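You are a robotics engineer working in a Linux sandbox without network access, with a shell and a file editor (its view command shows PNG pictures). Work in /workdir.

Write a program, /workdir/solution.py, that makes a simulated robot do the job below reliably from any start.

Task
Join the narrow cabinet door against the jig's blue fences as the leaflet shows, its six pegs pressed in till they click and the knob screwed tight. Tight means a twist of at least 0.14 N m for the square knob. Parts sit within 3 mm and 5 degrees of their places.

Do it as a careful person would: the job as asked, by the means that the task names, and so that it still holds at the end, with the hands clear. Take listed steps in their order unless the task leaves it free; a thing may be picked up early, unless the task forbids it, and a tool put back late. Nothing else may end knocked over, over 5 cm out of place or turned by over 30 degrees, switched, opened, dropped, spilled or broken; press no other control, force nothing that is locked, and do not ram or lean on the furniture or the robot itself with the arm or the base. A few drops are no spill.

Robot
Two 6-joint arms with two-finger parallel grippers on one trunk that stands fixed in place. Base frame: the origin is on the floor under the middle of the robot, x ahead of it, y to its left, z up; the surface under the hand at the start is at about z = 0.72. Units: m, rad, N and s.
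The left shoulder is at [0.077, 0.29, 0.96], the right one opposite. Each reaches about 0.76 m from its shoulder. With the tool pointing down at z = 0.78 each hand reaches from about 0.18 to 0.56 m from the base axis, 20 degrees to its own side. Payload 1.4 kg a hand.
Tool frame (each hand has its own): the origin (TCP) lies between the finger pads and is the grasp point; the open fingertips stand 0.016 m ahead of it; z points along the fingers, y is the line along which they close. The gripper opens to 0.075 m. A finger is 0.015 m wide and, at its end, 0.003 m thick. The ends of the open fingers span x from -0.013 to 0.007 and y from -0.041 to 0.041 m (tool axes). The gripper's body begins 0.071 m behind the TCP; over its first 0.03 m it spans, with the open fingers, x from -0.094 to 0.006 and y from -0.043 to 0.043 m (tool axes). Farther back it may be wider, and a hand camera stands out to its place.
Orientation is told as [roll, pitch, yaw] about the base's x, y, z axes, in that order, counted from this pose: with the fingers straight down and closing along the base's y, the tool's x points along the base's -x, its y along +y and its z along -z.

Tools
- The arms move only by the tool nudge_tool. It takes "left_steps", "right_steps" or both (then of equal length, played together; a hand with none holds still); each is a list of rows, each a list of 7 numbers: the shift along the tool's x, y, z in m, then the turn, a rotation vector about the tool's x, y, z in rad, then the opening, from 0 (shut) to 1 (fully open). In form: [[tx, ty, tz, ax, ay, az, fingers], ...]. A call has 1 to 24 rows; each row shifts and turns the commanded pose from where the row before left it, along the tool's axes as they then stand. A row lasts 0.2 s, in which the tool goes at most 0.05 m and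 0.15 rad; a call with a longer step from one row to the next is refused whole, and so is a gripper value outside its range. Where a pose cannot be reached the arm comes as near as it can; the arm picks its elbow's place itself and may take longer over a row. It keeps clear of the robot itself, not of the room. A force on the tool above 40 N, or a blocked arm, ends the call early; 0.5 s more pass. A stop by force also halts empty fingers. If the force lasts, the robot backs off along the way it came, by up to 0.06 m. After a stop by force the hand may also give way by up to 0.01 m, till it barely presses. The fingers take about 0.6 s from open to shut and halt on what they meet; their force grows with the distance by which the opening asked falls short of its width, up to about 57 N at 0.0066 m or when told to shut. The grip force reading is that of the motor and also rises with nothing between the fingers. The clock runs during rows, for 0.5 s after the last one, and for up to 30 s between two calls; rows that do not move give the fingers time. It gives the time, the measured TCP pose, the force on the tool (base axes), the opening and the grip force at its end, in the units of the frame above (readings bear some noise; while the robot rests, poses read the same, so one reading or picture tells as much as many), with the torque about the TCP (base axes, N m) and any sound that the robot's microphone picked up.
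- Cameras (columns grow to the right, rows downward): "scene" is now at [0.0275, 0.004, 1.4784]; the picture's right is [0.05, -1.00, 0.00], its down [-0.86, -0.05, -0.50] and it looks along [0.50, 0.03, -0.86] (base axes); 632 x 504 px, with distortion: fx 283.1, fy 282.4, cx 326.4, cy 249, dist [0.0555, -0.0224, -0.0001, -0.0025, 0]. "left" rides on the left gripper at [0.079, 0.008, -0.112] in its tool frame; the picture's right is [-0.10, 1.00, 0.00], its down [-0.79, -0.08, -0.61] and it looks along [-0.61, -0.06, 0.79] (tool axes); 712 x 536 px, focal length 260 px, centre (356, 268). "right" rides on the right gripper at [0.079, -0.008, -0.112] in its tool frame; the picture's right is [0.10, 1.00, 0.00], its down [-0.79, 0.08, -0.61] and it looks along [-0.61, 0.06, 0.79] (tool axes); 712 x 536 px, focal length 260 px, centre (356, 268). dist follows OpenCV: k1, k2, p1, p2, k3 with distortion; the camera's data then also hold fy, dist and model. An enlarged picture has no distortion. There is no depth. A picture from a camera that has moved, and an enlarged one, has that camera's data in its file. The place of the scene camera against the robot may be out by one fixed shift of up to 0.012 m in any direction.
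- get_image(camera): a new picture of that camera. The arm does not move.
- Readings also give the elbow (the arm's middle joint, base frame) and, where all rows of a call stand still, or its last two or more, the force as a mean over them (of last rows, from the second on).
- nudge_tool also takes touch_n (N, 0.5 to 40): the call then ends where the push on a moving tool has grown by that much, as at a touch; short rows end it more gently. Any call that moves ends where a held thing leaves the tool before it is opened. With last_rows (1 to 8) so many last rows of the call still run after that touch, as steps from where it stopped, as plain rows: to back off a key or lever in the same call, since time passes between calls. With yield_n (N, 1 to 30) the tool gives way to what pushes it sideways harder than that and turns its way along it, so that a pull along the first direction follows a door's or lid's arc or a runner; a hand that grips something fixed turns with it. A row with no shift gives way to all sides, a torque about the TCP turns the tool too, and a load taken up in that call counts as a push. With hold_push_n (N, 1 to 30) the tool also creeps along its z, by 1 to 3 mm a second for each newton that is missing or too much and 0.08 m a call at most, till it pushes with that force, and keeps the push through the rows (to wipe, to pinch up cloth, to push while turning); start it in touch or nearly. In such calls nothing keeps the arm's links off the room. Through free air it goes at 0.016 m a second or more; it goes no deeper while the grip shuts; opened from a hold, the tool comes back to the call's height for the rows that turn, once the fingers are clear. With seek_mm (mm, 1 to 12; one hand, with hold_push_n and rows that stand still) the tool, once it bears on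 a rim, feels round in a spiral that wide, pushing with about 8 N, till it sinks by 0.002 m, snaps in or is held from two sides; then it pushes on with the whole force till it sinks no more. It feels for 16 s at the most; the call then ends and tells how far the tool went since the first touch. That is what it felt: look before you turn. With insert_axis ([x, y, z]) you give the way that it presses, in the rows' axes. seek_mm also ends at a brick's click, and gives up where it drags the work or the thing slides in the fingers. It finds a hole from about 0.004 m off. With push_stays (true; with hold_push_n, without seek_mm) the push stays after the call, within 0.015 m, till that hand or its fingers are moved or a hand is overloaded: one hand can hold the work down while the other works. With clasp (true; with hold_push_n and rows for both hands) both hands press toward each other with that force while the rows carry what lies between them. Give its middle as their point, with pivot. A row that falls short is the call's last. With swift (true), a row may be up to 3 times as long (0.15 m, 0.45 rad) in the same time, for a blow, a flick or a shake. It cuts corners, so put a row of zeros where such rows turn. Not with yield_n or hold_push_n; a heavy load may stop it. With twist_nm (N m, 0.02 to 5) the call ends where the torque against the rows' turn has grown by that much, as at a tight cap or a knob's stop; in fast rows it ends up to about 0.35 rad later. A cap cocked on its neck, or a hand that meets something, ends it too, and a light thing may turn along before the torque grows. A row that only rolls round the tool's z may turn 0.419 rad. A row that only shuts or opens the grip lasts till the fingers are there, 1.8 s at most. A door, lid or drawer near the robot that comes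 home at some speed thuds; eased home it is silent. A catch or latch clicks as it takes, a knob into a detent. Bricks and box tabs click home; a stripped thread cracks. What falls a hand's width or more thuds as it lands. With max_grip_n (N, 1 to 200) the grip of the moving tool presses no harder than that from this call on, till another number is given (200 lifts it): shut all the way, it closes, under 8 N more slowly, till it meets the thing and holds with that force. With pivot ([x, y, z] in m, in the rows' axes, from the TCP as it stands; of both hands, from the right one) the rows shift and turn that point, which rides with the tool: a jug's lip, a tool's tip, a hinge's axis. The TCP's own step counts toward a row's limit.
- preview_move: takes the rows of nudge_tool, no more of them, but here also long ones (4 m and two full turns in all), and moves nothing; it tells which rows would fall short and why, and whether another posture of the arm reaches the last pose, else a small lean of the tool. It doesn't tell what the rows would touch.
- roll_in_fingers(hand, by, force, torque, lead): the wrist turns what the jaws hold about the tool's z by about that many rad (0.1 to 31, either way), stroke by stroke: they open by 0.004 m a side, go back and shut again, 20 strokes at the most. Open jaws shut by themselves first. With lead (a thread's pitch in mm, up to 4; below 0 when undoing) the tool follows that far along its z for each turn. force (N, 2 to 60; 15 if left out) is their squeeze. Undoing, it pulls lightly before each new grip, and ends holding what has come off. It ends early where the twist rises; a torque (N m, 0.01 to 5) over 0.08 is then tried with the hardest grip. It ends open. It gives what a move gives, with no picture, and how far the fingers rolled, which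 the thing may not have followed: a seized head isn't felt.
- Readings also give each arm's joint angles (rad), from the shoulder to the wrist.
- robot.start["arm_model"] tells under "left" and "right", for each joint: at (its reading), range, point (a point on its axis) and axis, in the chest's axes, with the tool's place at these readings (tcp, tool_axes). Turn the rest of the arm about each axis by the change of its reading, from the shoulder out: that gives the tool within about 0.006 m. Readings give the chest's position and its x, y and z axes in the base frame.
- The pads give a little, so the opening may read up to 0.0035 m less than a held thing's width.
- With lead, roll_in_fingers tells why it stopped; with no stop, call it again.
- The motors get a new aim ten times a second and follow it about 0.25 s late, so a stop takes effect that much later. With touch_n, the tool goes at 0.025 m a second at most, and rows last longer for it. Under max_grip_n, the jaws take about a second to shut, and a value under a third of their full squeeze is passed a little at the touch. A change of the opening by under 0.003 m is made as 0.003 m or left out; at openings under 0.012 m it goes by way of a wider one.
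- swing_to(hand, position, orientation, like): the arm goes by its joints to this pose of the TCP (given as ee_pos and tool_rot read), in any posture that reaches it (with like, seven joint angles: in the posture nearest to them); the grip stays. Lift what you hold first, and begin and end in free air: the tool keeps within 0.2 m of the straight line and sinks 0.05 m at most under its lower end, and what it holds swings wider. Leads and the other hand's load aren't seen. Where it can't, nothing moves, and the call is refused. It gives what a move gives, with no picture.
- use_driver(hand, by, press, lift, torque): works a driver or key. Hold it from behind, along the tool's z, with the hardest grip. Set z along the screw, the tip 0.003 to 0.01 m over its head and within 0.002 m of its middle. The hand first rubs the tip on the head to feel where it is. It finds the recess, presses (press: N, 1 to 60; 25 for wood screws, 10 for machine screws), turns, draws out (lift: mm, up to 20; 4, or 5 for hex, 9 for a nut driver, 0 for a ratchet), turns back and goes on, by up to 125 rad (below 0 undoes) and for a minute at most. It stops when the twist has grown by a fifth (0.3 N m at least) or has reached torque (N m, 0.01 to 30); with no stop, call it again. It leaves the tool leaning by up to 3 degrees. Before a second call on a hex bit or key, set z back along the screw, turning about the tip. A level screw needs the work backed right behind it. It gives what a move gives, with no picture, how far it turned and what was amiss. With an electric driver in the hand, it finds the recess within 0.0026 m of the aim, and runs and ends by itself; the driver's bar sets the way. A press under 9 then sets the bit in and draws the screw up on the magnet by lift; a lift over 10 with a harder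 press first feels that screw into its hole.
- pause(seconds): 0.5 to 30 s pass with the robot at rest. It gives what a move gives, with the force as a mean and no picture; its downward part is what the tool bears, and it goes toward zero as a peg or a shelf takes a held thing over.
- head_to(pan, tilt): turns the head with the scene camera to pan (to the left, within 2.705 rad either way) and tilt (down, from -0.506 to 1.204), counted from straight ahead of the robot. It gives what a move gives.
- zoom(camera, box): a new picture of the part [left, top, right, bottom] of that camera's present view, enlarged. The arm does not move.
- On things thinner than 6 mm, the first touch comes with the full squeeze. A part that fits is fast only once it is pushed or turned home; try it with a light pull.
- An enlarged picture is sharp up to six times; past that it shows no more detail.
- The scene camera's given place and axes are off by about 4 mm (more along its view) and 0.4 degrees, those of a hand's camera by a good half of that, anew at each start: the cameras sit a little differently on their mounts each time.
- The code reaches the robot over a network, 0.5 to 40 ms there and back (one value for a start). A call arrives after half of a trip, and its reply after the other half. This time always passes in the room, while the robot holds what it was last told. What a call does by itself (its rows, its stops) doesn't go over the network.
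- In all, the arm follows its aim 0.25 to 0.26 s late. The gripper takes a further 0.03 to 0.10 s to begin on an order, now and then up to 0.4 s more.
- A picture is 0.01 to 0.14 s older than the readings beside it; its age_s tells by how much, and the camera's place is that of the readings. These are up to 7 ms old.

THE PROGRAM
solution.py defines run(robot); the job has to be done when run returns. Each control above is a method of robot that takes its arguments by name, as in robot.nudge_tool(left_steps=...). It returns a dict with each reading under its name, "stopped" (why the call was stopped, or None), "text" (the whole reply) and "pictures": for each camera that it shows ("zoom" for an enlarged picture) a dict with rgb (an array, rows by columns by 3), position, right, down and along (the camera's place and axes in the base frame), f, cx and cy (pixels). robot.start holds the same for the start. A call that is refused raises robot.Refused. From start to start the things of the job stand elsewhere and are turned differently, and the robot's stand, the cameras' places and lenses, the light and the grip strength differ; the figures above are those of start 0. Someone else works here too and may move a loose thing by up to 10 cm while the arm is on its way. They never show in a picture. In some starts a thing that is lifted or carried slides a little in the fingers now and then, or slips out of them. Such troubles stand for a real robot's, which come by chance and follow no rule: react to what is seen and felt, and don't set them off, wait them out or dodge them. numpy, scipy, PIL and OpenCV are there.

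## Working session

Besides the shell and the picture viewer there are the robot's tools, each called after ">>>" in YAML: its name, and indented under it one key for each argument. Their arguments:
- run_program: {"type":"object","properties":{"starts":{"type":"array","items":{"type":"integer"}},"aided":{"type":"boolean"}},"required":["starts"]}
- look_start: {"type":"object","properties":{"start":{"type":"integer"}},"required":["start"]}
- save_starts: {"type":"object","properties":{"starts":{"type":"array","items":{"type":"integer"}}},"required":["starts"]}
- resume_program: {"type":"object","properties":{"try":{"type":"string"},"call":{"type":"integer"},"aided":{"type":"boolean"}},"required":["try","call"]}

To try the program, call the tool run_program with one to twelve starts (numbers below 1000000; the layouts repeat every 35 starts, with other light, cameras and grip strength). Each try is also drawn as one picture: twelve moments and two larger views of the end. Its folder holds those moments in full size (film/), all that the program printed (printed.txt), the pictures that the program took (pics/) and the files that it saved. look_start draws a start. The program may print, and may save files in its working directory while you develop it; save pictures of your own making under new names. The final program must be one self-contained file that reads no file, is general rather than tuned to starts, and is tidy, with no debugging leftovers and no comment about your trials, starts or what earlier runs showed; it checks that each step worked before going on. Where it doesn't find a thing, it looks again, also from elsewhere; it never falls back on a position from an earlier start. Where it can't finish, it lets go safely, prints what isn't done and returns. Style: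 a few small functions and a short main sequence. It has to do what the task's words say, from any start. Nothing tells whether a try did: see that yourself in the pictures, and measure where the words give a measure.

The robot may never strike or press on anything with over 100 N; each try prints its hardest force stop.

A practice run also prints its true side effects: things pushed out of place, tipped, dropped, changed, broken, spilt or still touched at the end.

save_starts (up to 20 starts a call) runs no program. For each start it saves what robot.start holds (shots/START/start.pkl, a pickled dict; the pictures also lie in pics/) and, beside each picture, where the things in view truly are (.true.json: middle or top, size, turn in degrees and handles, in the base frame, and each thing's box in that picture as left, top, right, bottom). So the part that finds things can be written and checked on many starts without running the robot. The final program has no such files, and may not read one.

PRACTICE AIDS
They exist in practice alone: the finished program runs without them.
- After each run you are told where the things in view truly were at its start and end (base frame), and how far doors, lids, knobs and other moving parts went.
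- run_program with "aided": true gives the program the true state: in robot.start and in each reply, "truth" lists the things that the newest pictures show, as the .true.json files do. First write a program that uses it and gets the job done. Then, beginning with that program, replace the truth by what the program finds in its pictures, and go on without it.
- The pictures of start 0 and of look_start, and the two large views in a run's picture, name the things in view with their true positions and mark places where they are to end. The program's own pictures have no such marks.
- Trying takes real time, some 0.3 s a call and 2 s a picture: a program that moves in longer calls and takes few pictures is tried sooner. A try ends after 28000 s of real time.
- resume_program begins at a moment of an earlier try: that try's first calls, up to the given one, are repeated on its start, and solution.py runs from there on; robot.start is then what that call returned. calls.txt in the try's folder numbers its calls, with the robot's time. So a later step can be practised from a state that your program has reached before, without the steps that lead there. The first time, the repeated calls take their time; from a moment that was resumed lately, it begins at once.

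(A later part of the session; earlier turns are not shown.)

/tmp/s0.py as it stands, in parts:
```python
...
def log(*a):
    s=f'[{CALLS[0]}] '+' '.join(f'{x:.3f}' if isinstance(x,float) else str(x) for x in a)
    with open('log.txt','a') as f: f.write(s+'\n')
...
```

```bash
cd /workdir && cat src/10_shapes.py src/20_fit.py
```

```text
# ---------------------------------------------------------------- shapes

def box(x0, x1, y0, y1, z0, z1):
    return np.array(list(itertools.product((x0, x1), (y0, y1), (z0, z1))), float)


def slab(half_x, half_y, z0, z1):
    return box(-half_x, half_x, -half_y, half_y, z0, z1)


def ring(radius, z, x=0.0, y=0.0, corners=16):
    a = np.linspace(0, 2 * np.pi, corners + 1)
    return np.c_[x + radius * np.cos(a), y + radius * np.sin(a), np.full(len(a), z)]


def lathe(*profile):
    return np.vstack([ring(radius, z, corners=20)[1:] for radius, z in profile])


class Shape:
    """Convex solids and lines drawn on them, with points along every edge that a picture may show."""

    def __init__(self, solids, lines=(), holes=(), step=2.0, floor=-np.inf):
        self.planes, self.holes, edges = [], np.reshape(holes, (-1, 3)) / 1000, []
        for corners in solids:
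            hull = ConvexHull(corners)
            self.planes.append(np.unique(hull.equations.round(5), axis=0) * (1, 1, 1, 0.001))
            faces = hull.equations[:, :3]
            for i, k in itertools.product(range(len(faces)), range(3)):
                j = hull.neighbors[i, k]
                if j > i and faces[i] @ faces[j] < 0.9995:
                    edges.append((*corners[np.delete(hull.simplices[i], k)], faces[i], faces[j]))
        for line in [*lines, *(ring(3.3, z, x, y) for x, y, z in holes)]:
            edges += [(a, b, UP, -UP) for a, b in zip(line, line[1:])]
        samples = []
        for a, b, one, other in edges:
            count = max(1, round(norm(b - a) / step))
            samples += [((a + (b - a) * (k + 0.5) / count) / 1000, (b - a) / norm(b - a), one, other) for k in range(count)]
        samples = np.array(samples)
        self.skin = samples[np.unique((samples[:, 0] * 500 / step).round(), axis=0, return_index=True)[1], 0]
        self.points, self.tangents, self.one, self.other = samples[samples[:, 0, 2] > floor].transpose(1, 0, 2)
        self.gaps = step / 1000 / (np.arange(len(self.points)) * 0.618034 % 1 + 0.001)
        self.creases = (self.one * self.other).sum(1) < 0.85
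        self.solids = [corners / 1000 for corners in solids]
        self.radius = norm(self.points).max()
        corners = np.vstack([self.points, *self.solids])
        self.bounds = corners.min(0), corners.max(0)

    def outline(self, eye):
        """Which points lie on a crease or on the silhouette, seen from the eye."""
        rays = eye - self.points
        one, other = (rays * self.one).sum(1) > 0, (rays * self.other).sum(1) > 0
        return (one != other) | (self.creases & one)

    def hides(self, points, eye):
        hidden = np.zeros(len(points), bool)
        for planes in self.planes:
            near = points @ planes[:, :3].T + planes[:, 3] + 2e-4
            rise = planes[:, :3] @ eye + planes[:, 3] + 2e-4 - near
            t = -near / np.where(np.abs(rise) < 1e-12, 1e-12, rise)
            hidden |= np.where(rise < 0, t, 0).max(1).clip(0) < np.where(rise >= 0, t, 1).min(1).clip(max=1)
        return hidden

    def distance(self, points):
        """A lower bound on how far the points are from the shape; below zero inside."""
        return np.min([(points @ planes[:, :3].T + planes[:, 3]).max(-1) for planes in self.planes], 0)


RAIL_SOLIDS = [slab(23, 20, 0, 19), np.vstack([slab(41.5, 14, 6.2, 12.8), slab(45.2, 10.4, 7.6, 11.4)])]
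RAIL_HOLES = [ring(3.3, 12.8, x) for x in (-35, 35)]
LEANING = pose(axes=turn((0, 27 * DEG, 0)))
LEAFLET_LINES = [apply(LEANING, [(0, y, 10), (0, y, 271)]) for y in range(-200, 201, 100)] + [
    apply(LEANING, [(0, -200, z), (0, 200, z)]) for z in (10, 97, 184)]
SHAPES = {
    "leaflet": Shape([apply(LEANING, box(0, 1, -211, 211, 0, 297))], LEAFLET_LINES, step=8),
    "jig": Shape([box(-165, 20, -350, 24, 0, 12), box(0, 20, -350, 24, 12, 24.3), box(-165, 0, 0, 24, 12, 24.3)],
                 [ring(4, 24.3, x, y) for x, y in ((11, 13), (11, -165), (11, -335), (-144.5, 13))], step=4),
    "stile": Shape([slab(21, 165, 0, 19)], holes=[(-9, y, 19) for y in (-145, 0, 145)], step=3, floor=0),
    "rail": Shape(RAIL_SOLIDS, RAIL_HOLES, floor=0),
    "knob rail": Shape(RAIL_SOLIDS + [lathe((2.4, 19), (2.4, 29.8), (1.4, 31.2))], RAIL_HOLES, floor=0),
    "panel": Shape([slab(22.5, 52, 0, 9), np.vstack([slab(27, 52, 6.3, 12.7), slab(29, 50, 7.8, 11.3)]),
                    np.vstack([slab(19, 47.6, 12.7, 12.7), slab(11.6, 39.7, 18.7, 19)])], floor=0),
    "knob": Shape([np.vstack([slab(14.9, 13.7, 16.8, 23.9), slab(13.7, 14.9, 16.8, 23.9), slab(13.7, 13.7, 15.6, 25.1)]),
                   lathe((10.1, 0), (10.1, 2.1), (5.7, 5.3)), lathe((5.7, 5.3), (5.7, 15.6))], step=1.5),
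    "holder": Shape([slab(45, 66, 0, 18)], holes=[(x, y, 18) for x in (-25, 25) for y in (-46, 0, 46)], step=3, floor=0),
    "peg": Shape([lathe((7, -5), (7, 3.3), (6.2, 4.4), (3, 5)), lathe((1.7, -17), (3, -14.6), (3, -5))], step=1),
}


class Thing:
    def __init__(self, kind, T, shape=None):
        self.kind, self.pose, self.shape = kind, T, shape or SHAPES[kind]
        self.match = 0.0

    @property
    def place(self):
        return self.pose[:3, 3]


def clearance(poses, points, room, things):
    """For each pose, the least gap between the points that ride on it and the things; up to 3 cm."""
    gaps = np.full(len(poses), 0.03)
    for thing in things:
        relative = inverse(thing.pose) @ poses
        near = np.flatnonzero(thing.shape.distance(relative[:, :3, 3]) < norm(points).max() + 0.06)
        spots = apply(relative[near], points)
        rooms = np.broadcast_to(room, spots.shape[:2])
        low, high = thing.shape.bounds
        rows, columns = np.nonzero(np.maximum(low - spots, spots - high).max(-1) - rooms < 0.03)
        np.minimum.at(gaps, near[rows], thing.shape.distance(spots[rows, columns]) - rooms[rows, columns])
    return gaps


def block(kind, *bounds):
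    return Thing(kind, np.eye(4), Shape([box(*np.multiply(bounds, 1000))], step=500))


TABLE_TOP = block("table", -1, 2, -2, 2, 0, TABLE)
FINGER = Shape([np.vstack([box(-6, 6.5, -0.5, 3.8, 16.5, 16.5), box(-24, 7, -0.5, 7, -6, -6)]),
                np.vstack([box(-24, 7, -0.5, 7, -6, -6), box(-75, 8, -0.5, 30, -62, -62)])])
TIP_OUTLINE = np.array([(6.1, 43.3, -6), (5.5, 40.7, 14.6), (5.5, 39.6, 16), (5.5, 37.5, 14.9), (-5.2, 37.5, 14.5),
                        (-23.2, 37.5, -6)])
OPEN_TIPS = Shape([], [TIP_OUTLINE, TIP_OUTLINE * (1, -1, 1)], step=0.6)
TRUNK = Thing("trunk", np.eye(4), Shape([box(-100, 152, -500, 500, 900, 930)], step=100))
LEAFLET_STAND = Shape([np.array([(x, y, z) for x, z in ((0, 0), (135, 265), (200, 0)) for y in (-211.0, 211.0)])], step=100)
PALM = Shape([box(-96, 9, -62, 62, -200, -56)])


def gripper_things(tool, width):
    """The fingers and the palm, as things that hide others."""
    mirror = np.diag([1.0, -1, 1, 1])
    return [Thing("palm", tool, PALM)] + [Thing("finger", tool @ side @ pose((0, width / 2, 0)), FINGER)
                                          for side in (np.eye(4), mirror)]


# ---------------------------------------------------------------- matching shapes to pictures

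GLARE = np.log(200 + 40)


def facing_of(normals):
    return np.round(np.arctan2(normals[..., 1], normals[..., 0]) * 8 / np.pi).astype(int) % 8


def gradients(tone):
    """The slope of the colour that changes most, and for eight directions whether it faces about that way."""
    dx, dy = (cv2.Sobel(tone, cv2.CV_32F, *order) / 8 for order in ((1, 0), (0, 1)))
    channel = (dx ** 2 + dy ** 2).argmax(2)[..., None]
    dx, dy = (np.take_along_axis(d, channel, 2)[..., 0] for d in (dx, dy))
    angle = np.arctan2(dy, dx)
    return dx, dy, [np.abs(wrap(angle - k * np.pi / 8, np.pi)) < 0.36 for k in range(8)]


class Picture:
    def __init__(self, data):
        self.rgb, self.f, self.centre = data["rgb"], data["f"], np.array([data["cx"], data["cy"]])
        self.size = np.array(self.rgb.shape[1::-1])
        self.told = pose(data["position"],
                         Rotation.from_matrix(np.c_[data["right"], data["down"], data["along"]]).as_matrix())
        self.tone = cv2.GaussianBlur(np.log(self.rgb.astype(np.float32) + 40), (0, 0), 0.9)

    def distances(self):
        """For each of eight directions, how many pixels it is to the next edge that faces about that way."""
        dx, dy, facing = gradients(self.tone)
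        edges = cv2.Canny(np.int16(dx * 8000), np.int16(dy * 8000), 120, 240, L2gradient=True) > 0
        return np.array([cv2.distanceTransform(np.uint8(~(edges & way)), cv2.DIST_L2, 3) for way in facing])

    def pixels(self, camera, points):
        seen = apply(inverse(camera), points)
        return seen[..., :2] / seen[..., 2:].clip(0.005) * self.f + self.centre

    def within(self, pixels, margin=3):
        return ((pixels > margin) & (pixels < self.size - 1 - margin)).all(-1)

    def find_edges(self, pixels, normals, reach):
        """How far along its normal each pixel lies from the likeliest edge, how strong that is, and if glare may hide it."""
        steps = np.arange(-reach - 2.0, reach + 3)
        line = pixels[:, None] + normals[:, None] * steps[:, None]
        along = normals[:, None, ::-1] * (1, -1)
        profile = sum(cv2.remap(self.tone, (line + along * k).astype(np.float32), None, cv2.INTER_LINEAR,
                                borderMode=cv2.BORDER_REPLICATE) for k in (-1.5, 0, 1.5)) / 3
        slope = norm(profile[:, 2:] - profile[:, :-2]) / 2
        before, here, after = slope[:, :-2], slope[:, 1:-1], slope[:, 2:]
        merit = np.sqrt(here) * (here > before) * (here >= after) * np.exp(-0.8 * (steps[2:-2] / reach) ** 2)
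        best = np.arange(len(pixels)), merit.argmax(1)
        bend = np.minimum(before[best] - 2 * here[best] + after[best], -1e-9)
        offset = steps[2:-2][best[1]] + ((before[best] - after[best]) / bend / 2).clip(-1, 1)
        return offset, here[best] * (merit[best] > 0), profile[:, np.abs(steps) < 2].min((1, 2)) > GLARE


def spread(*sigmas):
    """A square root of a twist's covariance, without the directions that are fixed."""
    return np.diag(sigmas)[:, np.array(sigmas) > 0]


def sliding(shift, angle):
    return spread(shift, shift, 0, 0, 0, angle)


def tumbling(thing, shift):
    """A spread in all six ways, each of which moves the thing's corners by about this much."""
    half = np.ptp(thing.shape.bounds, axis=0) / 2
    return block_diag(shift * np.eye(3), thing.pose[:3, :3] * shift / np.sqrt(half @ half - half ** 2))


FIXED = np.zeros((6, 0))


class Fit:
    """Moves a camera and some things, each within its spread, till their edges lie on those in the pictures.

    The camera sits at `mount` on a carrier; `loose` pairs things with spreads; `cover` only hides edges.  The
    things of the `group` may besides move as one, within the spread `play`.
    """

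    def __init__(self, pictures, carrier, mount, doubt, loose, cover=(), group=(), play=FIXED):
        self.pictures, self.mount, self.cover, self.group = pictures, mount, list(cover), list(group)
        self.things = [thing for thing, _ in loose]
        self.starts = [carrier] + [thing.pose for thing in self.things]
        roots = block_diag(doubt, play, *[root for _, root in loose])
        doubt, self.play, *roots = roots.reshape(len(loose) + 2, 6, -1)
        self.roots = [doubt] + [root + self.shared(thing) for root, thing in zip(roots, self.things)]
        self.guess = np.zeros(doubt.shape[1])
        self.information = np.eye(doubt.shape[1])
        self.matches, self.overall, self.contrast = [0.0] * len(self.things), 0.0, 0.0

    def shared(self, thing):
        """The spread that the thing has from its group."""
        if thing not in self.group:
            return 0.0
        lever = thing.place - np.mean([member.place for member in self.group], 0)
        return np.vstack([self.play[:3] + np.cross(self.play[3:].T, lever).T, self.play[3:]])

    def poses(self):
        return [twisted(T, root @ self.guess) for T, root in zip(self.starts, self.roots)]

    def move_group(self):
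        for thing, T in [(thing, twisted(thing.pose, self.shared(thing) @ self.guess)) for thing in self.group]:
            thing.pose = T

    def visible(self):
        carrier, *poses = self.poses()
        eye = (carrier @ self.mount)[:3, 3]
        blockers = [(t.shape, T) for t, T in zip(self.things, poses)] + [(t.shape, t.pose) for t in self.cover]
        result = []
        for thing, T in zip(self.things, poses):
            chosen = np.flatnonzero(thing.shape.outline(apply(inverse(T), eye)))
            sight = (T[:3, 3] - eye) / norm(T[:3, 3] - eye)
            for shape, at in blockers:
                if norm(np.cross(at[:3, 3] - eye, sight)) < shape.radius + 2 * thing.shape.radius:
                    back = inverse(at)
                    chosen = chosen[~shape.hides(apply(back @ T, thing.shape.points[chosen]), apply(back, eye))]
            result.append(chosen)
        return result

    def project(self, picture, visible):
        """Pixels, normals, sizes of a mm in pixels, owners and derivatives by the guess of the edge points."""
        carrier, *poses = self.poses()
        camera, parts = carrier @ self.mount, []
        for k, (thing, T, chosen) in enumerate(zip(self.things, poses, visible)):
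            points = apply(T, thing.shape.points[chosen])
            seen = apply(inverse(camera), points)
            depth = seen[:, 2:].clip(0.005)
            by_place = (camera[:3, :2].T - (seen[:, :2] / depth)[..., None] * camera[:3, 2]) * (picture.f / depth)[..., None]
            tangents = np.einsum("nij,nj->ni", by_place, thing.shape.tangents[chosen] @ T[:3, :3].T)
            slope = 0
            for index, origin, sign in ((0, carrier, -1), (k + 1, T, 1)):
                by_turn = np.cross((points - origin[:3, 3])[:, None], by_place)
                slope = slope + sign * np.concatenate([by_place, by_turn], 2) @ self.roots[index]
            pixels = picture.pixels(camera, points)
            keep = picture.within(pixels) & (seen[:, 2] > 0.02) & (norm(tangents) * thing.shape.gaps[chosen] > 3)
            normals = tangents[:, ::-1] * (1, -1) / norm(tangents).clip(1e-9)[:, None]
            parts.append([a[keep] for a in (pixels, normals, picture.f / depth[:, 0] / 1000, np.full(len(keep), k), slope)])
        return [np.concatenate(column) for column in zip(*parts)]

    def search(self, tries=1000):
        """Annealed random search over the whole spread, in the first picture."""
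        picture = self.pictures[0]
        pixels, normals, _, owner, slope = self.project(picture, self.visible())
        if len(pixels) < 10:
            return self
        share = np.bincount(owner)[owner] ** -0.5
        some = RANDOM.choice(len(pixels), min(300, len(pixels)), replace=False, p=share / share.sum())
        pixels, normals, slope = pixels[some], normals[some], slope[some]
        facing, distances = facing_of(normals), picture.distances
        across = np.einsum("ni,nik->nk", normals, slope)
        stiffness = across.T @ across / len(across)
        guesses = RANDOM.normal(size=(tries, len(self.guess))) * 1.3
        guesses[0] = self.guess
        for blur in np.geomspace(max(3.0, np.trace(stiffness) ** 0.5 / 2.5), 2, 9):
            moved = pixels + ((guesses - self.guess) @ slope.reshape(-1, len(self.guess)).T).reshape(tries, -1, 2)
            column, row = moved.clip(0, picture.size - 1).round().astype(int).transpose(2, 0, 1)
            closeness = np.exp(-0.5 * (distances[facing, row, column] / blur) ** 2).mean(1)
            score = 70 * closeness - 0.5 * (guesses ** 2).sum(1)
            best = guesses[score.argmax()]
            odds = np.exp((score - score.max()) / 2.5)
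            step = np.linalg.cholesky(np.linalg.inv(4 * np.eye(len(best)) + 1.5 * stiffness / blur ** 2))
            guesses = guesses[RANDOM.choice(tries, tries, p=odds / odds.sum())] + RANDOM.normal(size=guesses.shape) @ step.T
            guesses[0] = best
        self.guess = best
        return self

    def refine(self, reaches=(7, 5, 4, 3, 3)):
        """Robust least squares on the nearest edges; also tells how much of each thing lies on an edge."""
        for count, reach in enumerate(reaches):
            if count % 2 == 0:
                visible = self.visible()
            rows = []
            for picture in self.pictures:
                pixels, normals, scale, owner, slope = self.project(picture, visible)
                if len(pixels):
                    rows.append((*picture.find_edges(pixels, normals, reach), np.hypot(0.5, 0.15 * scale), owner,
                                 np.einsum("ni,nik->nk", normals, slope)))
            if not rows:
                return self
            offset, strength, glare, noise, owner, slope = (np.concatenate(column) for column in zip(*rows))
            trust = ((strength - 0.012) / 0.025).clip(0, 1)
            change = np.zeros_like(self.guess)
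            for _ in range(4):
                miss = offset - slope @ change
                weight = trust / (noise ** 2 + miss ** 2 * (3 / reach) ** 2) / 6
                self.information = np.eye(len(change)) + slope.T @ (slope * weight[:, None])
                change = np.linalg.solve(self.information, slope.T @ (weight * offset) - self.guess)
            self.guess = self.guess + change
        on_edge = (strength > 0.018) & (np.abs(offset - slope @ change) < 2 * noise)
        due = np.where(glare & ~on_edge, 0.3, 1)
        self.matches = [on_edge[owner == k].sum() / max(20, due[owner == k].sum()) for k in range(len(self.things))]
        self.overall, self.contrast = on_edge.sum() / max(60, due.sum()), np.median(strength)
        return self

    def keep(self):
        """Gives the things their fitted poses and returns the carrier's."""
        carrier, *poses = self.poses()
        for thing, T, match in zip(self.things, poses, self.matches):
            thing.pose, thing.match = T, match
        return carrier

    def kept(self):
        self.keep()
        return self.things[0]
```

```bash
cd /workdir && cat src/30_find.py; cat exp/util.py exp/e2.py
```

```text
# ---------------------------------------------------------------- finding things with the head camera

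REGION = box(0.17, 0.83, -0.6, 0.6, TABLE, TABLE + 0.03)
CELL, MARGIN, FALLEN = 0.0025, 160, 0.019
GOOD_MATCH = {"panel": 0.53, "knob": 0.53}


def mosaic(tiles):
    """Enlarged pictures from one place, joined into one picture."""
    f = np.mean([tile["f"] for tile in tiles])
    corners = [((0, 0), tile["rgb"].shape[1::-1]) - np.array([tile["cx"], tile["cy"]]) for tile in tiles]
    corners = np.vstack([c * f / tile["f"] for c, tile in zip(corners, tiles)])
    centre, size = -corners.min(0), tuple(int(n) for n in np.ptp(corners, axis=0))
    total, weight = 0, 1e-6
    for tile in tiles:
        scale = f / tile["f"]
        warp = np.c_[scale * np.eye(2), centre - scale * np.array([tile["cx"], tile["cy"]])]
        inner = np.pad(np.ones(np.array(tile["rgb"].shape[:2]) - 6, np.uint8), 3)
        share = cv2.warpAffine(cv2.distanceTransform(inner, cv2.DIST_L1, 3).clip(0, 12), warp, size)[..., None]
        total = total + share * cv2.warpAffine(tile["rgb"], warp, size, flags=cv2.INTER_CUBIC)
        weight = weight + share
    return Picture({**tiles[0], "rgb": np.uint8(total / weight), "f": f, "cx": centre[0], "cy": centre[1]})


class Overview:
    """A picture of the table from high up, and the search for things in it."""

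    def __init__(self, picture, camera, cover, left=1.0):
        self.picture, self.camera, self.cover, self.left, self.maps = picture, camera, list(cover), left, {}
        self.xs, self.ys = (np.arange(REGION[0, k] - 0.03, REGION[-1, k], CELL / 2) for k in (0, 1))

    def open_view(self):
        """Which pixels no cover takes up."""
        mask = np.uint8(self.picture.rgb.any(2))
        for thing in self.cover:
            for solid in thing.shape.solids:
                corners = self.picture.pixels(self.camera, apply(thing.pose, solid))
                cv2.fillConvexPoly(mask, cv2.convexHull(np.int32(corners.clip(-9999, 9999))), 0)
        return cv2.erode(mask, np.ones((5, 5)))

    def from_above(self, image, height):
        points = np.stack(np.broadcast_arrays(self.xs, self.ys[:, None], TABLE + height), -1)
        return cv2.remap(image, self.picture.pixels(self.camera, points).astype(np.float32), None, cv2.INTER_LINEAR)

    def edge_map(self, height):
        """Seen from straight above at this height: how near each cell is to an edge, for eight directions."""
        if height not in self.maps:
            dx, dy, facing = gradients(self.from_above(self.picture.tone, height))
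            strength = ((np.hypot(dx, dy) - 0.012) / 0.04).clip(0, 1)
            near = np.array([cv2.blur(cv2.dilate(strength * way, np.ones((3, 3))), (3, 3)) for way in facing])
            near = np.where(self.from_above(self.open_view, height), near, 0.2)
            self.maps[height] = np.pad(np.uint16(100 * near[:, ::2, ::2]), ((0, 0), (MARGIN, MARGIN), (MARGIN, MARGIN)))
        return self.maps[height]

    def candidates(self, kind, count):
        """The poses on the table in which the outer edges of the shape's upper faces lie best on edges."""
        shape = SHAPES[kind]
        beside = (shape.points[:, None] + ring(0.0025, 0, corners=4)[:4]) * (1, 1, 0)
        rims = np.all([shape.distance(beside + z * UP) > 0 for z in (0.0095, 0.018)], 0)
        upper = np.maximum(shape.one[:, 2], shape.other[:, 2]) > 0.99
        sides = [np.flatnonzero(upper & rim) for rim in rims.T]
        sides = np.array([side[np.linspace(0, len(side) - 1, 16).astype(int)] for side in sides])
        heights = np.array([0.0125, 0.019, 0.0245])[np.digitize(shape.points[sides, 2], (0.016, 0.022))]
        rows, columns = len(self.ys[::2]), len(self.xs[::2])
        best, best_yaw = np.zeros((rows, columns)), np.zeros((rows, columns))
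        limit = {"jig": 0.2, "knob": np.pi / 4}.get(kind, np.pi / 2)
        for yaw in np.arange(-limit, limit, 0.0035 / shape.radius):
            offsets = np.round(apply(flat(0, 0, 0, yaw), shape.points[sides])[..., :2] / CELL).astype(int) + MARGIN
            facing = facing_of(apply(flat(0, 0, 0, yaw + np.pi / 2), shape.tangents[sides]))
            score = np.prod([sum((self.edge_map(height)[k, j:j + rows, i:i + columns] for (i, j), k, height in zip(*side)), 100)
                             for side in zip(offsets, facing, heights)], 0, float)
            best_yaw[score > best] = yaw
            best = np.maximum(best, score)
        for _ in range(count):
            j, i = np.unravel_index(best.argmax(), best.shape)
            cv2.circle(best, (int(i), int(j)), 7, 0, -1)
            yield flat(self.xs[2 * i], self.ys[2 * j], TABLE, best_yaw[j, i])

    def fit(self, kind, T, root, doubt=FIXED, more_cover=()):
        return Fit([self.picture], self.camera, np.eye(4), doubt, [(Thing(kind, T), root)], [*self.cover, *more_cover])

    def find_jig(self):
        """Finds the jig and, by its known size, the true height and tilt of the camera."""
        fits = [self.fit("jig", T, sliding(0.008, 0.015), spread(0, 0, 0.008, 0.006, 0.006, 0)).search().refine()
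                for T in self.candidates("jig", 4)]
        fit = max(fits, key=lambda fit: fit.matches[0])
        self.camera, self.maps = fit.keep(), {}
        return fit.things[0]

    def find_leaflet(self, jig):
        fits = [self.fit("leaflet", jig.pose @ flat(x, y), sliding(0.025, 0.12)).search().refine()
                for x in (0.07, 0.11, 0.15) for y in (-0.21, -0.16, -0.11)]
        return max(fits, key=lambda fit: fit.matches[0]).kept()

    def find_parts(self, wanted, known):
        """The best matches, as many of each kind as wanted, that overlap neither each other nor known things."""
        options, eye = [], self.camera[:3, 3]
        for kind in set(wanted):
            root = sliding(0.002, 0.002 / SHAPES[kind].radius)
            for T in self.candidates(kind, wanted.count(kind) + len(known) + 7):
                ray = T[:3, 3] + 0.016 * UP - eye
                ground = min(BOARD, ground_under(ray_at(eye, ray, BOARD + 0.016), known))
                T = pose(ray_at(eye, ray, ground + 0.016) - 0.016 * UP, T[:3, :3])
                options += [self.fit(kind, T @ flat(0, 0, 0, yaw), root).refine().kept()
                            for yaw in ((0, np.pi) if kind == "stile" else (0,))]
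        found = []
        for thing in sorted(options, key=lambda t: -t.match * t.shape.radius ** 0.15):
            if thing.kind.endswith("rail") and (thing.kind == "knob rail") != self.has_stud(thing):
                continue
            if (thing.match > GOOD_MATCH.get(thing.kind, 0.67) and [t.kind for t in found].count(thing.kind) < wanted.count(thing.kind)
                    and thing.place[1] < self.left and not any(overlap(thing, other) for other in found + known)):
                found.append(thing)
        return found

    def traced(self, thing):
        """Where the thing's visible edges lie in the map at the fallen things' height: direction, row and column."""
        chosen = Fit([], self.camera, np.eye(4), FIXED, [(thing, FIXED)]).visible()[0]
        points, ends = (self.on_map(thing, thing.shape.points[chosen] + k * thing.shape.tangents[chosen]) for k in (0, 0.001))
        return np.c_[facing_of(np.cross(ends - points, UP)), np.round(points[:, 1::-1]).astype(int)]

    def on_map(self, thing, points):
        eye = self.camera[:3, 3]
        return (ray_at(eye, apply(thing.pose, points) - eye, TABLE + FALLEN) - (self.xs[0], self.ys[0], 0)) / CELL + MARGIN

    def clues(self, known):
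        """Maps of the edges that no known thing explains, and a last one of where the colour is the door's."""
        edges = self.edge_map(FALLEN)
        explained = np.zeros(edges.shape, bool)
        for thing in known:
            explained[tuple(self.traced(thing).clip(0, np.array(edges.shape) - 1).T)] = True
        pale = self.from_above(((0.25 - norm(self.hue - np.float32((0.04, 0.07)))) / 0.12).clip(0, 1), FALLEN)[::2, ::2]
        edges = np.where(maximum_filter(explained, 3, mode="wrap"), edges.clip(max=20), edges)
        return np.vstack([edges, np.pad(np.uint16(100 * pale), MARGIN)[None]])

    def signs(self, thing):
        """The cells of those maps in which the thing shows: sixty for its edges, the others for its face."""
        edges, points = self.traced(thing), thing.shape.points
        face = self.on_map(thing, points[np.abs(points[:, 2] - 0.019) < 0.0005] * (0.5, 0.85, 1))
        face = np.c_[np.full(len(face), 8), np.round(face[:, 1::-1]).astype(int)]
        counts = (60, 0 if thing.kind == "knob" else 20)
        return np.vstack([cells[np.linspace(0, len(cells) - 1, n).astype(int)] for cells, n in zip((edges, face), counts)])

    def covers_board(self, part):
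        return self.clues([])[tuple(self.signs(part)[60:].T)].mean() > 70

    def find_fallen(self, kind, places, rivals, known):
        """The best match, if any is good, for a thing that has come to rest near one of the places in any way."""
        clues, guesses = self.clues(known), []
        for place, axes in itertools.product(places, fallen_axes(kind)):
            middle = np.r_[place[:2].clip(REGION[0, :2], REGION[-1, :2]), TABLE + FALLEN]
            T = pose(middle - axes @ np.mean(SHAPES[kind].bounds, 0), axes)
            scores = sum(clues[k, j - 50:j + 50, i - 50:i + 50] for k, j, i in self.signs(Thing(kind, T)))
            j, i = np.unravel_index(scores.argmax(), scores.shape)
            guesses.append((int(scores.max()), shifted(T, (CELL * (i - 50), CELL * (j - 50), 0))))
        things = rivals + [self.rested(Thing(kind, T @ flat(0, 0, 0, np.pi * (kind == "stile") * count)), known)
                           for count, (_, T) in enumerate(sorted(guesses, key=lambda guess: -guess[0])[:24])]
        merits = [thing.match + clues[tuple(self.signs(thing).T)].mean() / 100 + 0.06 * lies_flat(thing.pose) for thing in things]
        debug("fallen", self, list(zip(merits, things)))
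        return [things[np.argmax(merits)]] if max(merits) > 1.15 else []

    def rested(self, thing, known):
        """The thing fitted in all six ways, so that it still rests on something."""
        for shift in (0.003, 0.0015, 0.0003):
            fit = self.fit(thing.kind, self.settled(thing, known), tumbling(thing, shift), more_cover=known)
            thing = fit.search(400).refine().kept()
        level = flat(*thing.place[:2], min(BOARD, ground_under(thing.place, known)), heading(thing.pose))
        if thing.pose[2, 2] > 0.998 and abs(level[2, 3] - thing.place[2]) < 0.003:
            return self.fit(thing.kind, level, sliding(0.001, 0.001 / thing.shape.radius), more_cover=known).refine().kept()
        return thing

    def settled(self, thing, known):
        """The thing's pose, moved along the line of sight till it rests on something."""
        sight = (thing.place - self.camera[:3, 3]) / norm(thing.place - self.camera[:3, 3])
        poses = shifted(thing.pose, np.outer(np.arange(-0.05, 0.05, 0.001), sight))
        sunk = clearance(poses, thing.shape.skin, 0.0, [*known, TABLE_TOP]) < -0.0012
        return poses[max(0, np.r_[sunk, True].argmax() - 2)]

    def still_there(self, thing, things):
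        """Whether the thing lies about where it did; its pose is then made exact."""
        others = [other for other in things if other is not thing]
        fit = self.fit(thing.kind, thing.pose, sliding(0.002, 0.002 / thing.shape.radius), more_cover=others).search().refine()
        thing.pose = fit.poses()[1]
        return fit.matches[0] > GOOD_MATCH.get(thing.kind, 0.67)

    def has_stud(self, rail):
        spots = apply(rail.pose, np.vstack([ring(radius, z) for radius in (0.5, 1.5, 3) for z in (19, 23, 27)]) / 1000)
        pixels = self.picture.pixels(self.camera, spots).astype(np.float32)
        tones = cv2.remap(self.picture.tone, pixels[None], None, cv2.INTER_LINEAR)[0]
        return np.ptp(tones, axis=0).max() > 0.25

    def hue(self):
        """Red over green and green over blue, judged against the grey table."""
        tone = np.log(cv2.GaussianBlur(self.picture.rgb.astype(np.float32), (0, 0), 0.8) + 8)
        hue = tone[..., :2] - tone[..., 1:]
        return hue - np.median(hue[(norm(hue) < 0.25) & (self.open_view > 0)], 0)

    def table_edge(self, start, outward):
        """Where the grey of the table, or the view of it, ends on the way outward from the start."""
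        across = np.cross(UP, outward) * np.linspace(-0.14, 0.14, 40)[:, None]
        line = start + np.outer(np.arange(0, 0.35, 0.002), outward)
        pixels = self.picture.pixels(self.camera, line[:, None] + across).astype(np.float32)
        other = np.where(self.open_view, self.hue.sum(2) > 0.17, 1).astype(np.float32)
        off = cv2.remap(other, pixels, None, cv2.INTER_NEAREST, borderValue=1).mean(1) > 0.8
        return line[np.r_[off[:-1], True].argmax()]

    def walnut(self):
        """How much each pixel has the pegs' colour."""
        hue = self.hue
        return ((hue[..., 0] - 0.7 * np.abs(hue[..., 1] - 0.5 * hue[..., 0]) - 0.04) / 0.13).clip(0, 1) * self.open_view

    def blobs(self, distance):
        """How much each pixel is the middle of a walnut spot as large as a peg's head at this distance."""
        size = 0.007 * self.picture.f / distance
        return size, cv2.GaussianBlur(self.walnut, (0, 0), 0.5 * size) - cv2.GaussianBlur(self.walnut, (0, 0), 1.6 * size)

    def find_pegs(self, count, known):
        (size, blobs), found = self.blobs(self.camera[2, 3] - TABLE), []
        for _ in range(count + 20):
            row, column = np.unravel_index(blobs.argmax(), blobs.shape)
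            if blobs[row, column] < 0.2:
                break
            cv2.circle(blobs, (int(column), int(row)), int(1.8 * size), 0, -1)
            peg = self.peg_at(np.array([column, row]), known)
            if peg.match > 0.64 and peg.place[1] < self.left and all(norm(peg.place - other.place) > 0.011 for other in found + known):
                found.append(peg)
        return sorted(found, key=lambda peg: -peg.match)[:count]

    def peg_near(self, place, known):
        size, blobs = self.blobs(norm(place - self.camera[:3, 3]))
        pixels = np.stack(np.indices(blobs.shape)[::-1], -1)
        blobs = blobs * np.exp(-(norm(pixels - self.picture.pixels(self.camera, place)) / size / 2) ** 2)
        return self.peg_at(pixels[np.unravel_index(blobs.argmax(), blobs.shape)], known)

    def peg_at(self, pixel, known):
        """The peg that best explains the colour and the edges around this pixel; a knot in the wood has no sharp outline."""
        options = [option for place, ways in peg_poses(self.camera[:3, 3], self.ray(pixel), known)
                   for option in self.walnut_likeness(place, ways, known)]
        pegs = []
        for likeness, T in sorted(options, key=lambda pair: -pair[0])[:3]:
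            peg, root = Thing("peg", T), sliding(0.0015, 0.1)
            if in_valley(peg.place, known):
                T, root = self.settled(peg, known), np.c_[root, np.r_[0, 0, 0, 0.2 * T[:3, 1]]]
            fit = self.fit("peg", T, root, more_cover=known).search(150).refine((3, 3, 2))
            pegs.append(fit.kept())
            pegs[-1].match = 0.6 * likeness + 0.4 * fit.matches[0] - 0.2 * (T[2, 3] > BOARD + 0.01 and fit.contrast < 0.11)
        return max(pegs, key=lambda peg: peg.match)

    def ray(self, pixels):
        return (pixels - self.picture.centre) / self.picture.f @ self.camera[:3, :2].T + self.camera[:3, 2]

    def walnut_likeness(self, place, ways, known):
        """For each way in which a peg may be turned: how well its outline near this place covers the colour, and its pose."""
        eye, middle = self.camera[:3, 3], self.picture.pixels(self.camera, place)
        scale = norm(place - eye) / self.picture.f / 0.0004
        grid = ray_at(eye, self.ray(middle + (np.indices((40, 40))[::-1].reshape(2, -1).T * 3 - 58.5) / scale), place[2])
        shown = np.float32(cv2.resize(np.uint8(~hidden(grid, eye, known)).reshape(40, 40), (120, 120)))
        patch = cv2.warpAffine(self.walnut, np.c_[scale * np.eye(2), 59.5 - scale * middle], (120, 120)) * shown
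        count = shown.sum() + 1
        centred = patch - shown * patch.sum() / count
        for axes, unlikely in ways:
            outline = np.zeros((100, 100), np.float32)
            for solid in SHAPES["peg"].solids[:1 if axes[2, 2] > 0.9 else 2]:
                corners = (self.picture.pixels(self.camera, place + solid @ axes.T) - middle) * scale + 49.5
                cv2.fillConvexPoly(outline, cv2.convexHull(np.int32(corners.round())), 1)
            area = cv2.matchTemplate(shown, outline, cv2.TM_CCORR).clip(0.4 * outline.sum())
            scores = cv2.matchTemplate(centred, outline, cv2.TM_CCORR) / np.sqrt(area * (1 - area / count).clip(0.5))
            _, best, _, corner = cv2.minMaxLoc(scores / (norm(centred.ravel()) + 1e-6))
            yield (best - unlikely - 2 * max(0.0, patch.mean() - 0.2),
                   pose(ray_at(eye, self.ray(middle + (np.array(corner) - 10) / scale), place[2]), axes))


def fallen_axes(kind):
    """The ways in which a part may lean on something, or the knob may topple."""
    if kind == "knob":
        return [turn(yaw * DEG * UP) @ turn((0, lean * DEG, 0)) for lean in (0, 73, 180) for yaw in range(0, 360, 10)]
    size = np.ptp(SHAPES[kind].bounds, axis=0)
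    leans = [turn((a / size[1], b / size[0], 0)) for a, b in itertools.product(np.arange(-2, 3) * 0.013, repeat=2)]
    return [turn(yaw * UP) @ lean for lean in leans for yaw in np.arange(0, np.pi, 0.004 / SHAPES[kind].radius)]


def ray_at(eye, ray, height):
    return eye + ray * (height - eye[2]) / ray[..., 2:]


def ground_under(place, things):
    """The height of the highest surface at this place."""
    line = np.c_[np.tile(place[:2], (40, 1)), TABLE + 0.001 * np.arange(40) + 0.0005]
    inside = np.any([thing.shape.distance(apply(inverse(thing.pose), line)) < 0 for thing in [*things, TABLE_TOP]], 0)
    return line[inside, 2].max(initial=TABLE - 0.0005) + 0.0005


def hidden(points, eye, things):
    """Which of the points lie behind one of the things."""
    result = np.zeros(len(points), bool)
    for thing in things:
        if norm(thing.place - np.mean(points, 0)) < thing.shape.radius + 0.1:
            result |= thing.shape.hides(apply(inverse(thing.pose), points), apply(inverse(thing.pose), eye))
    return result


def in_valley(place, known):
    """Whether the place is over a panel, round whose raised field a peg may come to rest in any way."""
    return any((np.abs(apply(inverse(thing.pose), place)[:2]) < (0.024, 0.053)).all() for thing in known if thing.kind == "panel")


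def peg_poses(eye, ray, known):
    """Where a peg that is seen along this ray may rest, in which ways it may be turned there, and how unlikely each is."""
    known = [thing for thing in known if thing.kind != "peg"]
    ground = ground_under(ray_at(eye, ray, TABLE + 0.007), known)
    ground = ground_under(ray_at(eye, ray, ground + 0.007), known)
    place, holders = ray_at(eye, ray, ground + 0.007), [thing for thing in known if thing.kind == "holder"]
    unlikely = 0.25 * (ground_under(place, holders) > BOARD)
    angles = (90, 65, 120, 150) if in_valley(place, known) else (90,)
    yield place, [(turn(yaw * DEG * UP) @ turn((0, -angle * DEG, 0)), unlikely) for angle in angles for yaw in range(0, 360, 15)]
    yield ray_at(eye, ray, ground + 0.005), [(FINGERS_DOWN, unlikely)]
    for thing in known:
        for hole in apply(thing.pose, thing.shape.holes):
            if norm(np.cross(hole + 0.006 * UP - eye, ray)) < 0.008 * norm(ray):
                yield hole + 0.005 * UP, [(np.eye(3), 0.0)]


def overlap(one, other):
    inner = [apply(inverse(b.pose) @ a.pose, a.shape.skin * 0.85 + a.shape.skin.mean(0) * 0.15) for a, b in ((one, other), (other, one))]
    return min(other.shape.distance(inner[0]).min(), one.shape.distance(inner[1]).min()) < -0.001

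import pickle,time,traceback,sys
np.set_printoptions(precision=2,suppress=True,linewidth=200)
def overlay(fit,k=0):
    pic=fit.pictures[k]; im=pic.rgb.copy(); u=fit.project(pic,fit.visible())[0]
    for w in u: cv2.circle(im,(int(w[0]*16),int(w[1]*16)),10,(255,0,0),-1,cv2.LINE_AA,4)
    return im
COUNT=[0]; LOG=[]; CALLS=[0]
def save(name,im):
    COUNT[0]+=1; cv2.imwrite(f'o{COUNT[0]:03d}_{name}.jpg',im[...,::-1]); return COUNT[0]
def mm(t): return np.r_[t[:3]*1000,t[3:]/DEG].round(1)
def log(*a):
    s=f'[{CALLS[0]}] '+' '.join(f'{x:.3f}' if isinstance(x,float) else str(x) for x in a)
    with open('log.txt','a') as f: f.write(s+'\n')
def debug(what,*a):
    if what=='look':
        fit,arm,focus=a; n=save('look',np.hstack([overlay(fit,k) for k in range(len(fit.pictures))])); P=fit.poses()
        log(f'o{n} look',arm.side,f'{fit.overall:.2f}','arm',mm(twist_to(fit.starts[0],P[0])),*([focus.kind,f'{fit.matches[0]:.2f}',mm(twist_to(fit.starts[1],P[1]))[[0,1,5]]] if focus else []))
    elif what=='inspect':
        fit,part=a; n=save('inspect',overlay(fit)); log(f'o{n} inspect',part.kind,f'{fit.matches[0]:.2f} {fit.overall:.2f}',mm(twist_to(fit.starts[0],fit.poses()[0]))[:3])
    elif what=='press':
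        arm,miss=a; log('  press',(miss*1000).round(1),'flex',((arm.bearing((0,0,0))-arm.pose[:3,3])*1000).round(1),arm.force,arm.reply.get('heard',''))
    elif what=='hold':
        fit,arm,thing=a; n=save('hold',overlay(fit)); log(f'o{n} hold',thing.kind,f'{fit.matches[0]:.2f} w{arm.width*1000:.1f}',mm(twist_to(fit.starts[1],fit.poses()[1])))
    elif what=='grasp':
        arm,thing,target=a; log('grasp',arm.side,thing.kind,thing.place.round(3),'tilt',round(np.arcsin(-target[2,0])/DEG),'miss',mm(twist_to(target,arm.pose)),arm.force)
    elif what=='put':
        arm,thing,goal=a; log('put',arm.side,thing.kind,goal[:3,3].round(3),'miss',mm(twist_to(goal,arm.pose@inverse(arm.hold))),arm.force)
    elif what=='peg':
        view,peg,seen=a; f=Fit([view.picture],view.camera,np.eye(4),FIXED,[(seen,FIXED)]); n=save('peg',overlay(f)); log(f'o{n} peg {seen.match:.2f}',mm(twist_to(peg.pose,seen.pose)))
    elif what=='shift':
        arm,by,before,step=a; log('  shift',(by*1000).round(1),'err',((arm.pose-before)[:3,3]*1000-by*1000).round(1),'dq',(step[:3]*1000).round(0),'q3 %.2f'%arm.q[2],arm.force)
    elif what=='trouble': log('TROUBLE',' < '.join(f.name for f in traceback.extract_tb(sys.exc_info()[2])[::-1]),repr(sys.exc_info()[1]))
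    elif what=='fallen': log('fallen',a[1][0][1].kind,[(round(float(s),2),round(float(t.match),2),round(np.arccos(min(1,t.pose[2,2]))/DEG)) for s,t in sorted(a[1],key=lambda o:-o[0])[:3]])
    elif what=='found':
        b,view=a; im=view.picture.rgb.copy()
        for t in b.loose:
            f=Fit([view.picture],view.camera,np.eye(4),FIXED,[(t,FIXED)])
            for w in f.project(view.picture,f.visible())[0]: cv2.circle(im,(int(w[0]*16),int(w[1]*16)),10,(255,0,0),-1,cv2.LINE_AA,4)
        n=save('found',im); log(f'o{n} found, missing',b.missing(),[(t.kind,round(float(t.match),2),round(np.arccos(min(1,t.pose[2,2]))/DEG)) for t in b.loose if t.kind!='peg' and (t.match<.86 or not lies_flat(t.pose))])
        th=lambda t:(t.kind,t.pose)
        pickle.dump(dict(png=cv2.imencode('.png',view.picture.rgb)[1],f=view.picture.f,centre=view.picture.centre,call=CALLS[0],camera=view.camera,jig=b.jig.pose,leaflet=b.leaflet.pose,loose=list(map(th,b.loose)),joined=list(map(th,b.joined)),lost=list(map(th,b.lost))),open(f'found{n:03d}.pkl','wb'))
    elif what=='pushed': log('pushed',mm(a[1]),a[0].force)
    else: log(what,*a)
REC=[]
_send=Arm.send
def _rec(self,commands,**o):
    q0,c0=self.q,self.command; r=_send(self,commands,**o)
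    REC.append(dict(call=CALLS[0],side=self.side,q0=q0,c0=c0,commands=np.array(commands),q=self.q,c=self.command,lead=self.lead,read=self.read,pose=self.pose,o=o,reply={k:v for k,v in self.reply.items() if k!='pictures'},by=sys._getframe(2).f_code.co_name))
    return r
Arm.send=_rec
def dump(): pickle.dump(REC,open('rec.pkl','wb'))
class Counted:
    def __init__(s,r): s.r=r; s.start=r.start; s.Refused=r.Refused
    def __getattr__(s,n):
        f=getattr(s.r,n)
        def g(**k):
            CALLS[0]+=1; r=f(**k)
            extra=[l for l in r['text'].split('\n') if l and not l.startswith(('left_','right_','left joints','right joints','time','chest','head','stops so'))] if n in('nudge_tool','roll_in_fingers','pause','swing_to') else []
            if extra: log('   >',' | '.join(extra)[:400])
            return r
        return g
def checkpoint(b,name):
    b.use(None)
    th=lambda t:(t.kind,t.pose)
    d=dict(start={k:v for k,v in b.robot.start.items() if k!='truth'},jig=b.jig.pose,leaflet=b.leaflet.pose,head=b.head,scene=b.robot.get_image(camera='scene')['pictures']['scene'],front=b.front,left=b.left,loose=list(map(th,b.loose)),joined=list(map(th,b.joined)),
      active=b.arms.index(b.active) if b.active else None,arms=[{k:getattr(a,k) for k in 'errors covariance q opening read command mount width force taut'.split()} for a in b.arms],calls=0)
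    d['calls']=CALLS[0]; pickle.dump(d,open(f'cp_{name}.pkl','wb')); log('CHECKPOINT',name)
def restore(robot,path):
    d=pickle.load(open(path,'rb')); r=Counted(robot); r.start=d['start']; CALLS[0]=d['calls']
    b=Bench.__new__(Bench); b.robot=r; b.arms=[Arm(r,'left'),Arm(r,'right')]
    for a,s in zip(b.arms,d['arms']): a.__dict__.update(s)
    b.jig,b.leaflet=Thing('jig',d['jig']),Thing('leaflet',d['leaflet']); b.scene=Picture(d['scene']); b.head,b.front,b.left=d['head'],d['front'],d['left']
    b.loose,b.joined=[Thing(*t) for t in d['loose']],[Thing(*t) for t in d['joined']]; b.active=None if d['active'] is None else b.arms[d['active']]
    b.lost=[]; b.focus=None; b.whim=0.0; b.play=DOOR_PLAY if len(b.joined)>=7 else FIXED; b.furnish(); return b
def bare_arms(robot,n):
    now=robot.start; r=Counted(robot); r.start=pickle.load(open(f'/workdir/shots/{n}/start.pkl','rb')); arms=[Arm(r,'left'),Arm(r,'right')]
    for a in arms: a.note(now); a.command=a.read; a.opening=a.width
    return arms

def stages(b,t0,last=14):
    while len(b.joined)<last:
        attempt(b,go_on); k=len(b.joined); log('DONE',k-1,round(time.time()-t0))
        if k in (7,13): checkpoint(b,str(k))
    if last==14: attempt(b,square_up)
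    b.use(None); log('FINAL',[(np.array(offset(b,p,s))*(1000,1000,1/DEG)).round(1).tolist() for p,s in zip(b.joined,SLOTS)])
    print('done')
def inject(chance,kinds,seed):
    """fake slips for practice"""
    rng=np.random.default_rng(seed); follow=Arm.follow
    def fake(self,path,pace,**o):
        if self.held and self.held.kind in kinds and sys._getframe(1).f_code.co_name=='travel' and len(path)>25 and rng.random()<chance:
            k=int(len(path)*rng.uniform(.15,.9)); follow(self,path[:k],pace,**o)
            log('INJECT',self.held.kind,(self.pose@inverse(self.hold))[:3,3].round(3))
            self.grip(self.width+.012); self.grip(0.0); self.swing(self.read); self.lose()
        return follow(self,path,pace,**o)
    Arm.follow=fake
def run(robot):
    t0=time.time(); b=None
    try:
        b=Bench(Counted(robot)); log('missing',b.missing(),'front',b.front,'left',b.left,'jig',b.jig.place)
        attempt(b,calibrate)
        stages(b,t0)
    except Exception as e:
        log(traceback.format_exc()); print('FAILED',repr(e))
    dump()
```

```bash
cd /workdir && ls; ls -d runs/047* 2>/dev/null | head -20; cat lg.sh sm.sh
```

```text
build.py
dev.py
dims.py
dims2.py
dump.py
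ed.py
exp
holds.pkl
kin.py
layouts.pkl
layouts_old.pkl
lg.sh
lib0.py
mk_holds.py
mk_layouts.py
mk_real.py
mont.py
par.sh
pics
runs
shots
sim.py
sim2.sh
sm.sh
solution.py
src
src_ctx10
src_ctx11
src_ctx7
start0
t2.py
t_all.py
t_edge.py
t_f.py
t_f2.py
t_f3.py
t_fall.py
t_find.py
t_fine.py
t_fine2.py
t_fine3.py
t_fine4.py
t_fing.py
t_fing2.py
t_fing3.py
t_g.py
t_hold.py
t_ik.py
t_ik2.py
t_ins.py
t_k.py
t_knob.py
t_m.py
t_model.py
t_panel.py
t_peg.py
t_pegs.py
t_pegs2.py
t_pg.py
t_pg2.py
t_rec.py
t_self.py
t_stat.py
t_v.py
t_v2.py
t_v3.py
t_v4.py
t_views.py
tmp
why.py
runs/047_start117
runs/047_start118
runs/047_start119
runs/047_start120
runs/047_start121
runs/047_start122
runs/047_start123
runs/047_start124
runs/047_start125
runs/047_start126
runs/047_start127
runs/047_start128
#!/bin/bash
# lg.sh RUN [from-call] [to-call] : compact log
awk -v a=${2:-0} -v b=${3:-99999} '{n=substr($1,2)+0} /^\[/{on=(n>=a&&n<=b)} on' runs/$1/log.txt | grep -v '^ *[~^]*$' | sed -E 's/ +/ /g; s/\[ /[/g; s/ \]/]/g' | cut -c1-${W:-150}
#!/bin/bash
# sm.sh NNN [starts] : events per start
r=$1; shift
for d in $(if [ $# -gt 0 ]; then for s in $@; do echo runs/${r}_start$s; done; else ls -dv runs/${r}_*; fi); do
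 echo "== $(basename $d) $(grep -h missing $d/log.txt | head -1 | grep -o "missing \[[^]]*\]" | grep -v '\[\]')"
 grep -v "^ " $d/log.txt | grep "DONE\|TROUBLE\|left the tool\|thud\|FINAL\|crack\|passed its limit" | sed -E "s/^\[([0-9]+)\] DONE ([0-9]+).*/<\2>/; s/.*left the tool.*/SLIP/; s/.*heard: thud.*/thud/; s/^\[([0-9]+)\] TROUBLE ([a-z_]+) < ([a-z_]+).* [A-Za-z]+\((.*)\)/\1:\2<\3 \4/; s/.*passed its limit at ([0-9]+) N.*/FORCE\1/" | tr '\n' ' ' | sed -E 's/(<[0-9]+> )+(<[0-9]+>)/\2/g' | cut -c1-${W:-700}; echo
done
```

```bash
cd /workdir && python - <<'E'
import re,glob
# list creeps (runs of 'press' lines) with large lateral miss or long
for d in sorted(glob.glob('runs/047_*')):
    L=open(d+'/log.txt').read().split('\n'); cur=[]; 
    for i,l in enumerate(L+['']):
        m=re.match(r'\[(\d+)\]\s+press \[([^\]]*)\] flex \[([^\]]*)\] \[([^\]]*)\]',l)
        if m: cur.append((int(m[1]),[float(x) for x in m[2].split()],[float(x) for x in m[4].split()]))
        elif cur and not re.match(r'\[\d+\]\s+>',l):
            lat=max((c[1][0]**2+c[1][1]**2)**.5 for c in cur[3:] or cur[-1:])
            if lat>6: print(d,cur[0][0],len(cur),round(lat,1),'fz',max(c[2][2] for c in cur),l[:100])
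            cur=[]
E
```

```text
runs/047_start119 920 25 8.9 fz 7.5 [944] depth peg 56 0 [6.94 5.56 9.8 ] [3.6 4.4 7.5]
runs/047_start119 945 3 7.9 fz 11.3 [947] clicked False [ 1.3  1.5 11.3]
runs/047_start120 948 66 24.6 fz 7.4 [1013] depth peg -13 0 [23.88  2.33  7.41] [ 3.6 -2.7  7.4]
runs/047_start120 1014 11 24.7 fz 23.1 [1025] clicked True [-0.3 -2.2 21.7]
runs/047_start121 660 68 74.0 fz 9.5 [727] depth peg 25 0 [60.49 39.53  7.26] [3.3 0.6 9.5]
runs/047_start121 728 6 72.5 fz 14.3 [734] clicked True [ 1.2 -0.8 12.6]
runs/047_start122 970 31 35.2 fz 7.2 [1000] depth peg 48 0 [22.18 27.26  9.33] [2.9 4.5 7.2]
runs/047_start122 1001 3 32.4 fz 14.4 [1003] clicked False [ 0.1  0.2 14.4]
runs/047_start124 1408 80 12.3 fz 6.6 [1488] depth peg 47 0 [11.4  -0.7   7.58] [-0.3  0.2  2.9]
runs/047_start124 1489 4 8.5 fz 12.8 [1492] clicked False [-5.2  2.7 12.8]
runs/047_start125 1202 27 11.4 fz 7.4 [1228] depth peg 56 0 [11.22 -2.01  9.28] [ 6.9 -1.   7.4]
runs/047_start125 1229 3 9.4 fz 12.0 [1231] clicked False [ 2.7 -0.5 12. ]
runs/047_start127 1287 30 9.7 fz 7.1 [1315] depth peg 58 -0.002 [ 7.84 -1.44  9.07] [ 6.5 -3.4  7.1]
runs/047_start127 1316 2 7.1 fz 10.2 [1317] clicked False [ 3.7 -2.1 10.2]
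runs/047_start127 1894 23 6.0 fz 1.5 [1916] grasp right knob [ 0.55 -0.14  0.76] tilt 10 miss [ 1.4  0.2  0.1 -0.   0.7 -0. ] [-0.7 -0.6 
runs/047_start128 1181 7 6.4 fz 3.2 [1187] put right peg [ 0.63 -0.21  0.73] miss [ 4.8  1.3 -1.4  0.2 -0.9 -0.1] [0.9 1.2 3.2]
runs/047_start128 1418 17 9.3 fz 6.3 [1434] put right peg [ 0.63 -0.21  0.73] miss [ 4.1  1.7 -0.3 -0.7 -1.  -0.3] [0.  1.8 6.3]
```

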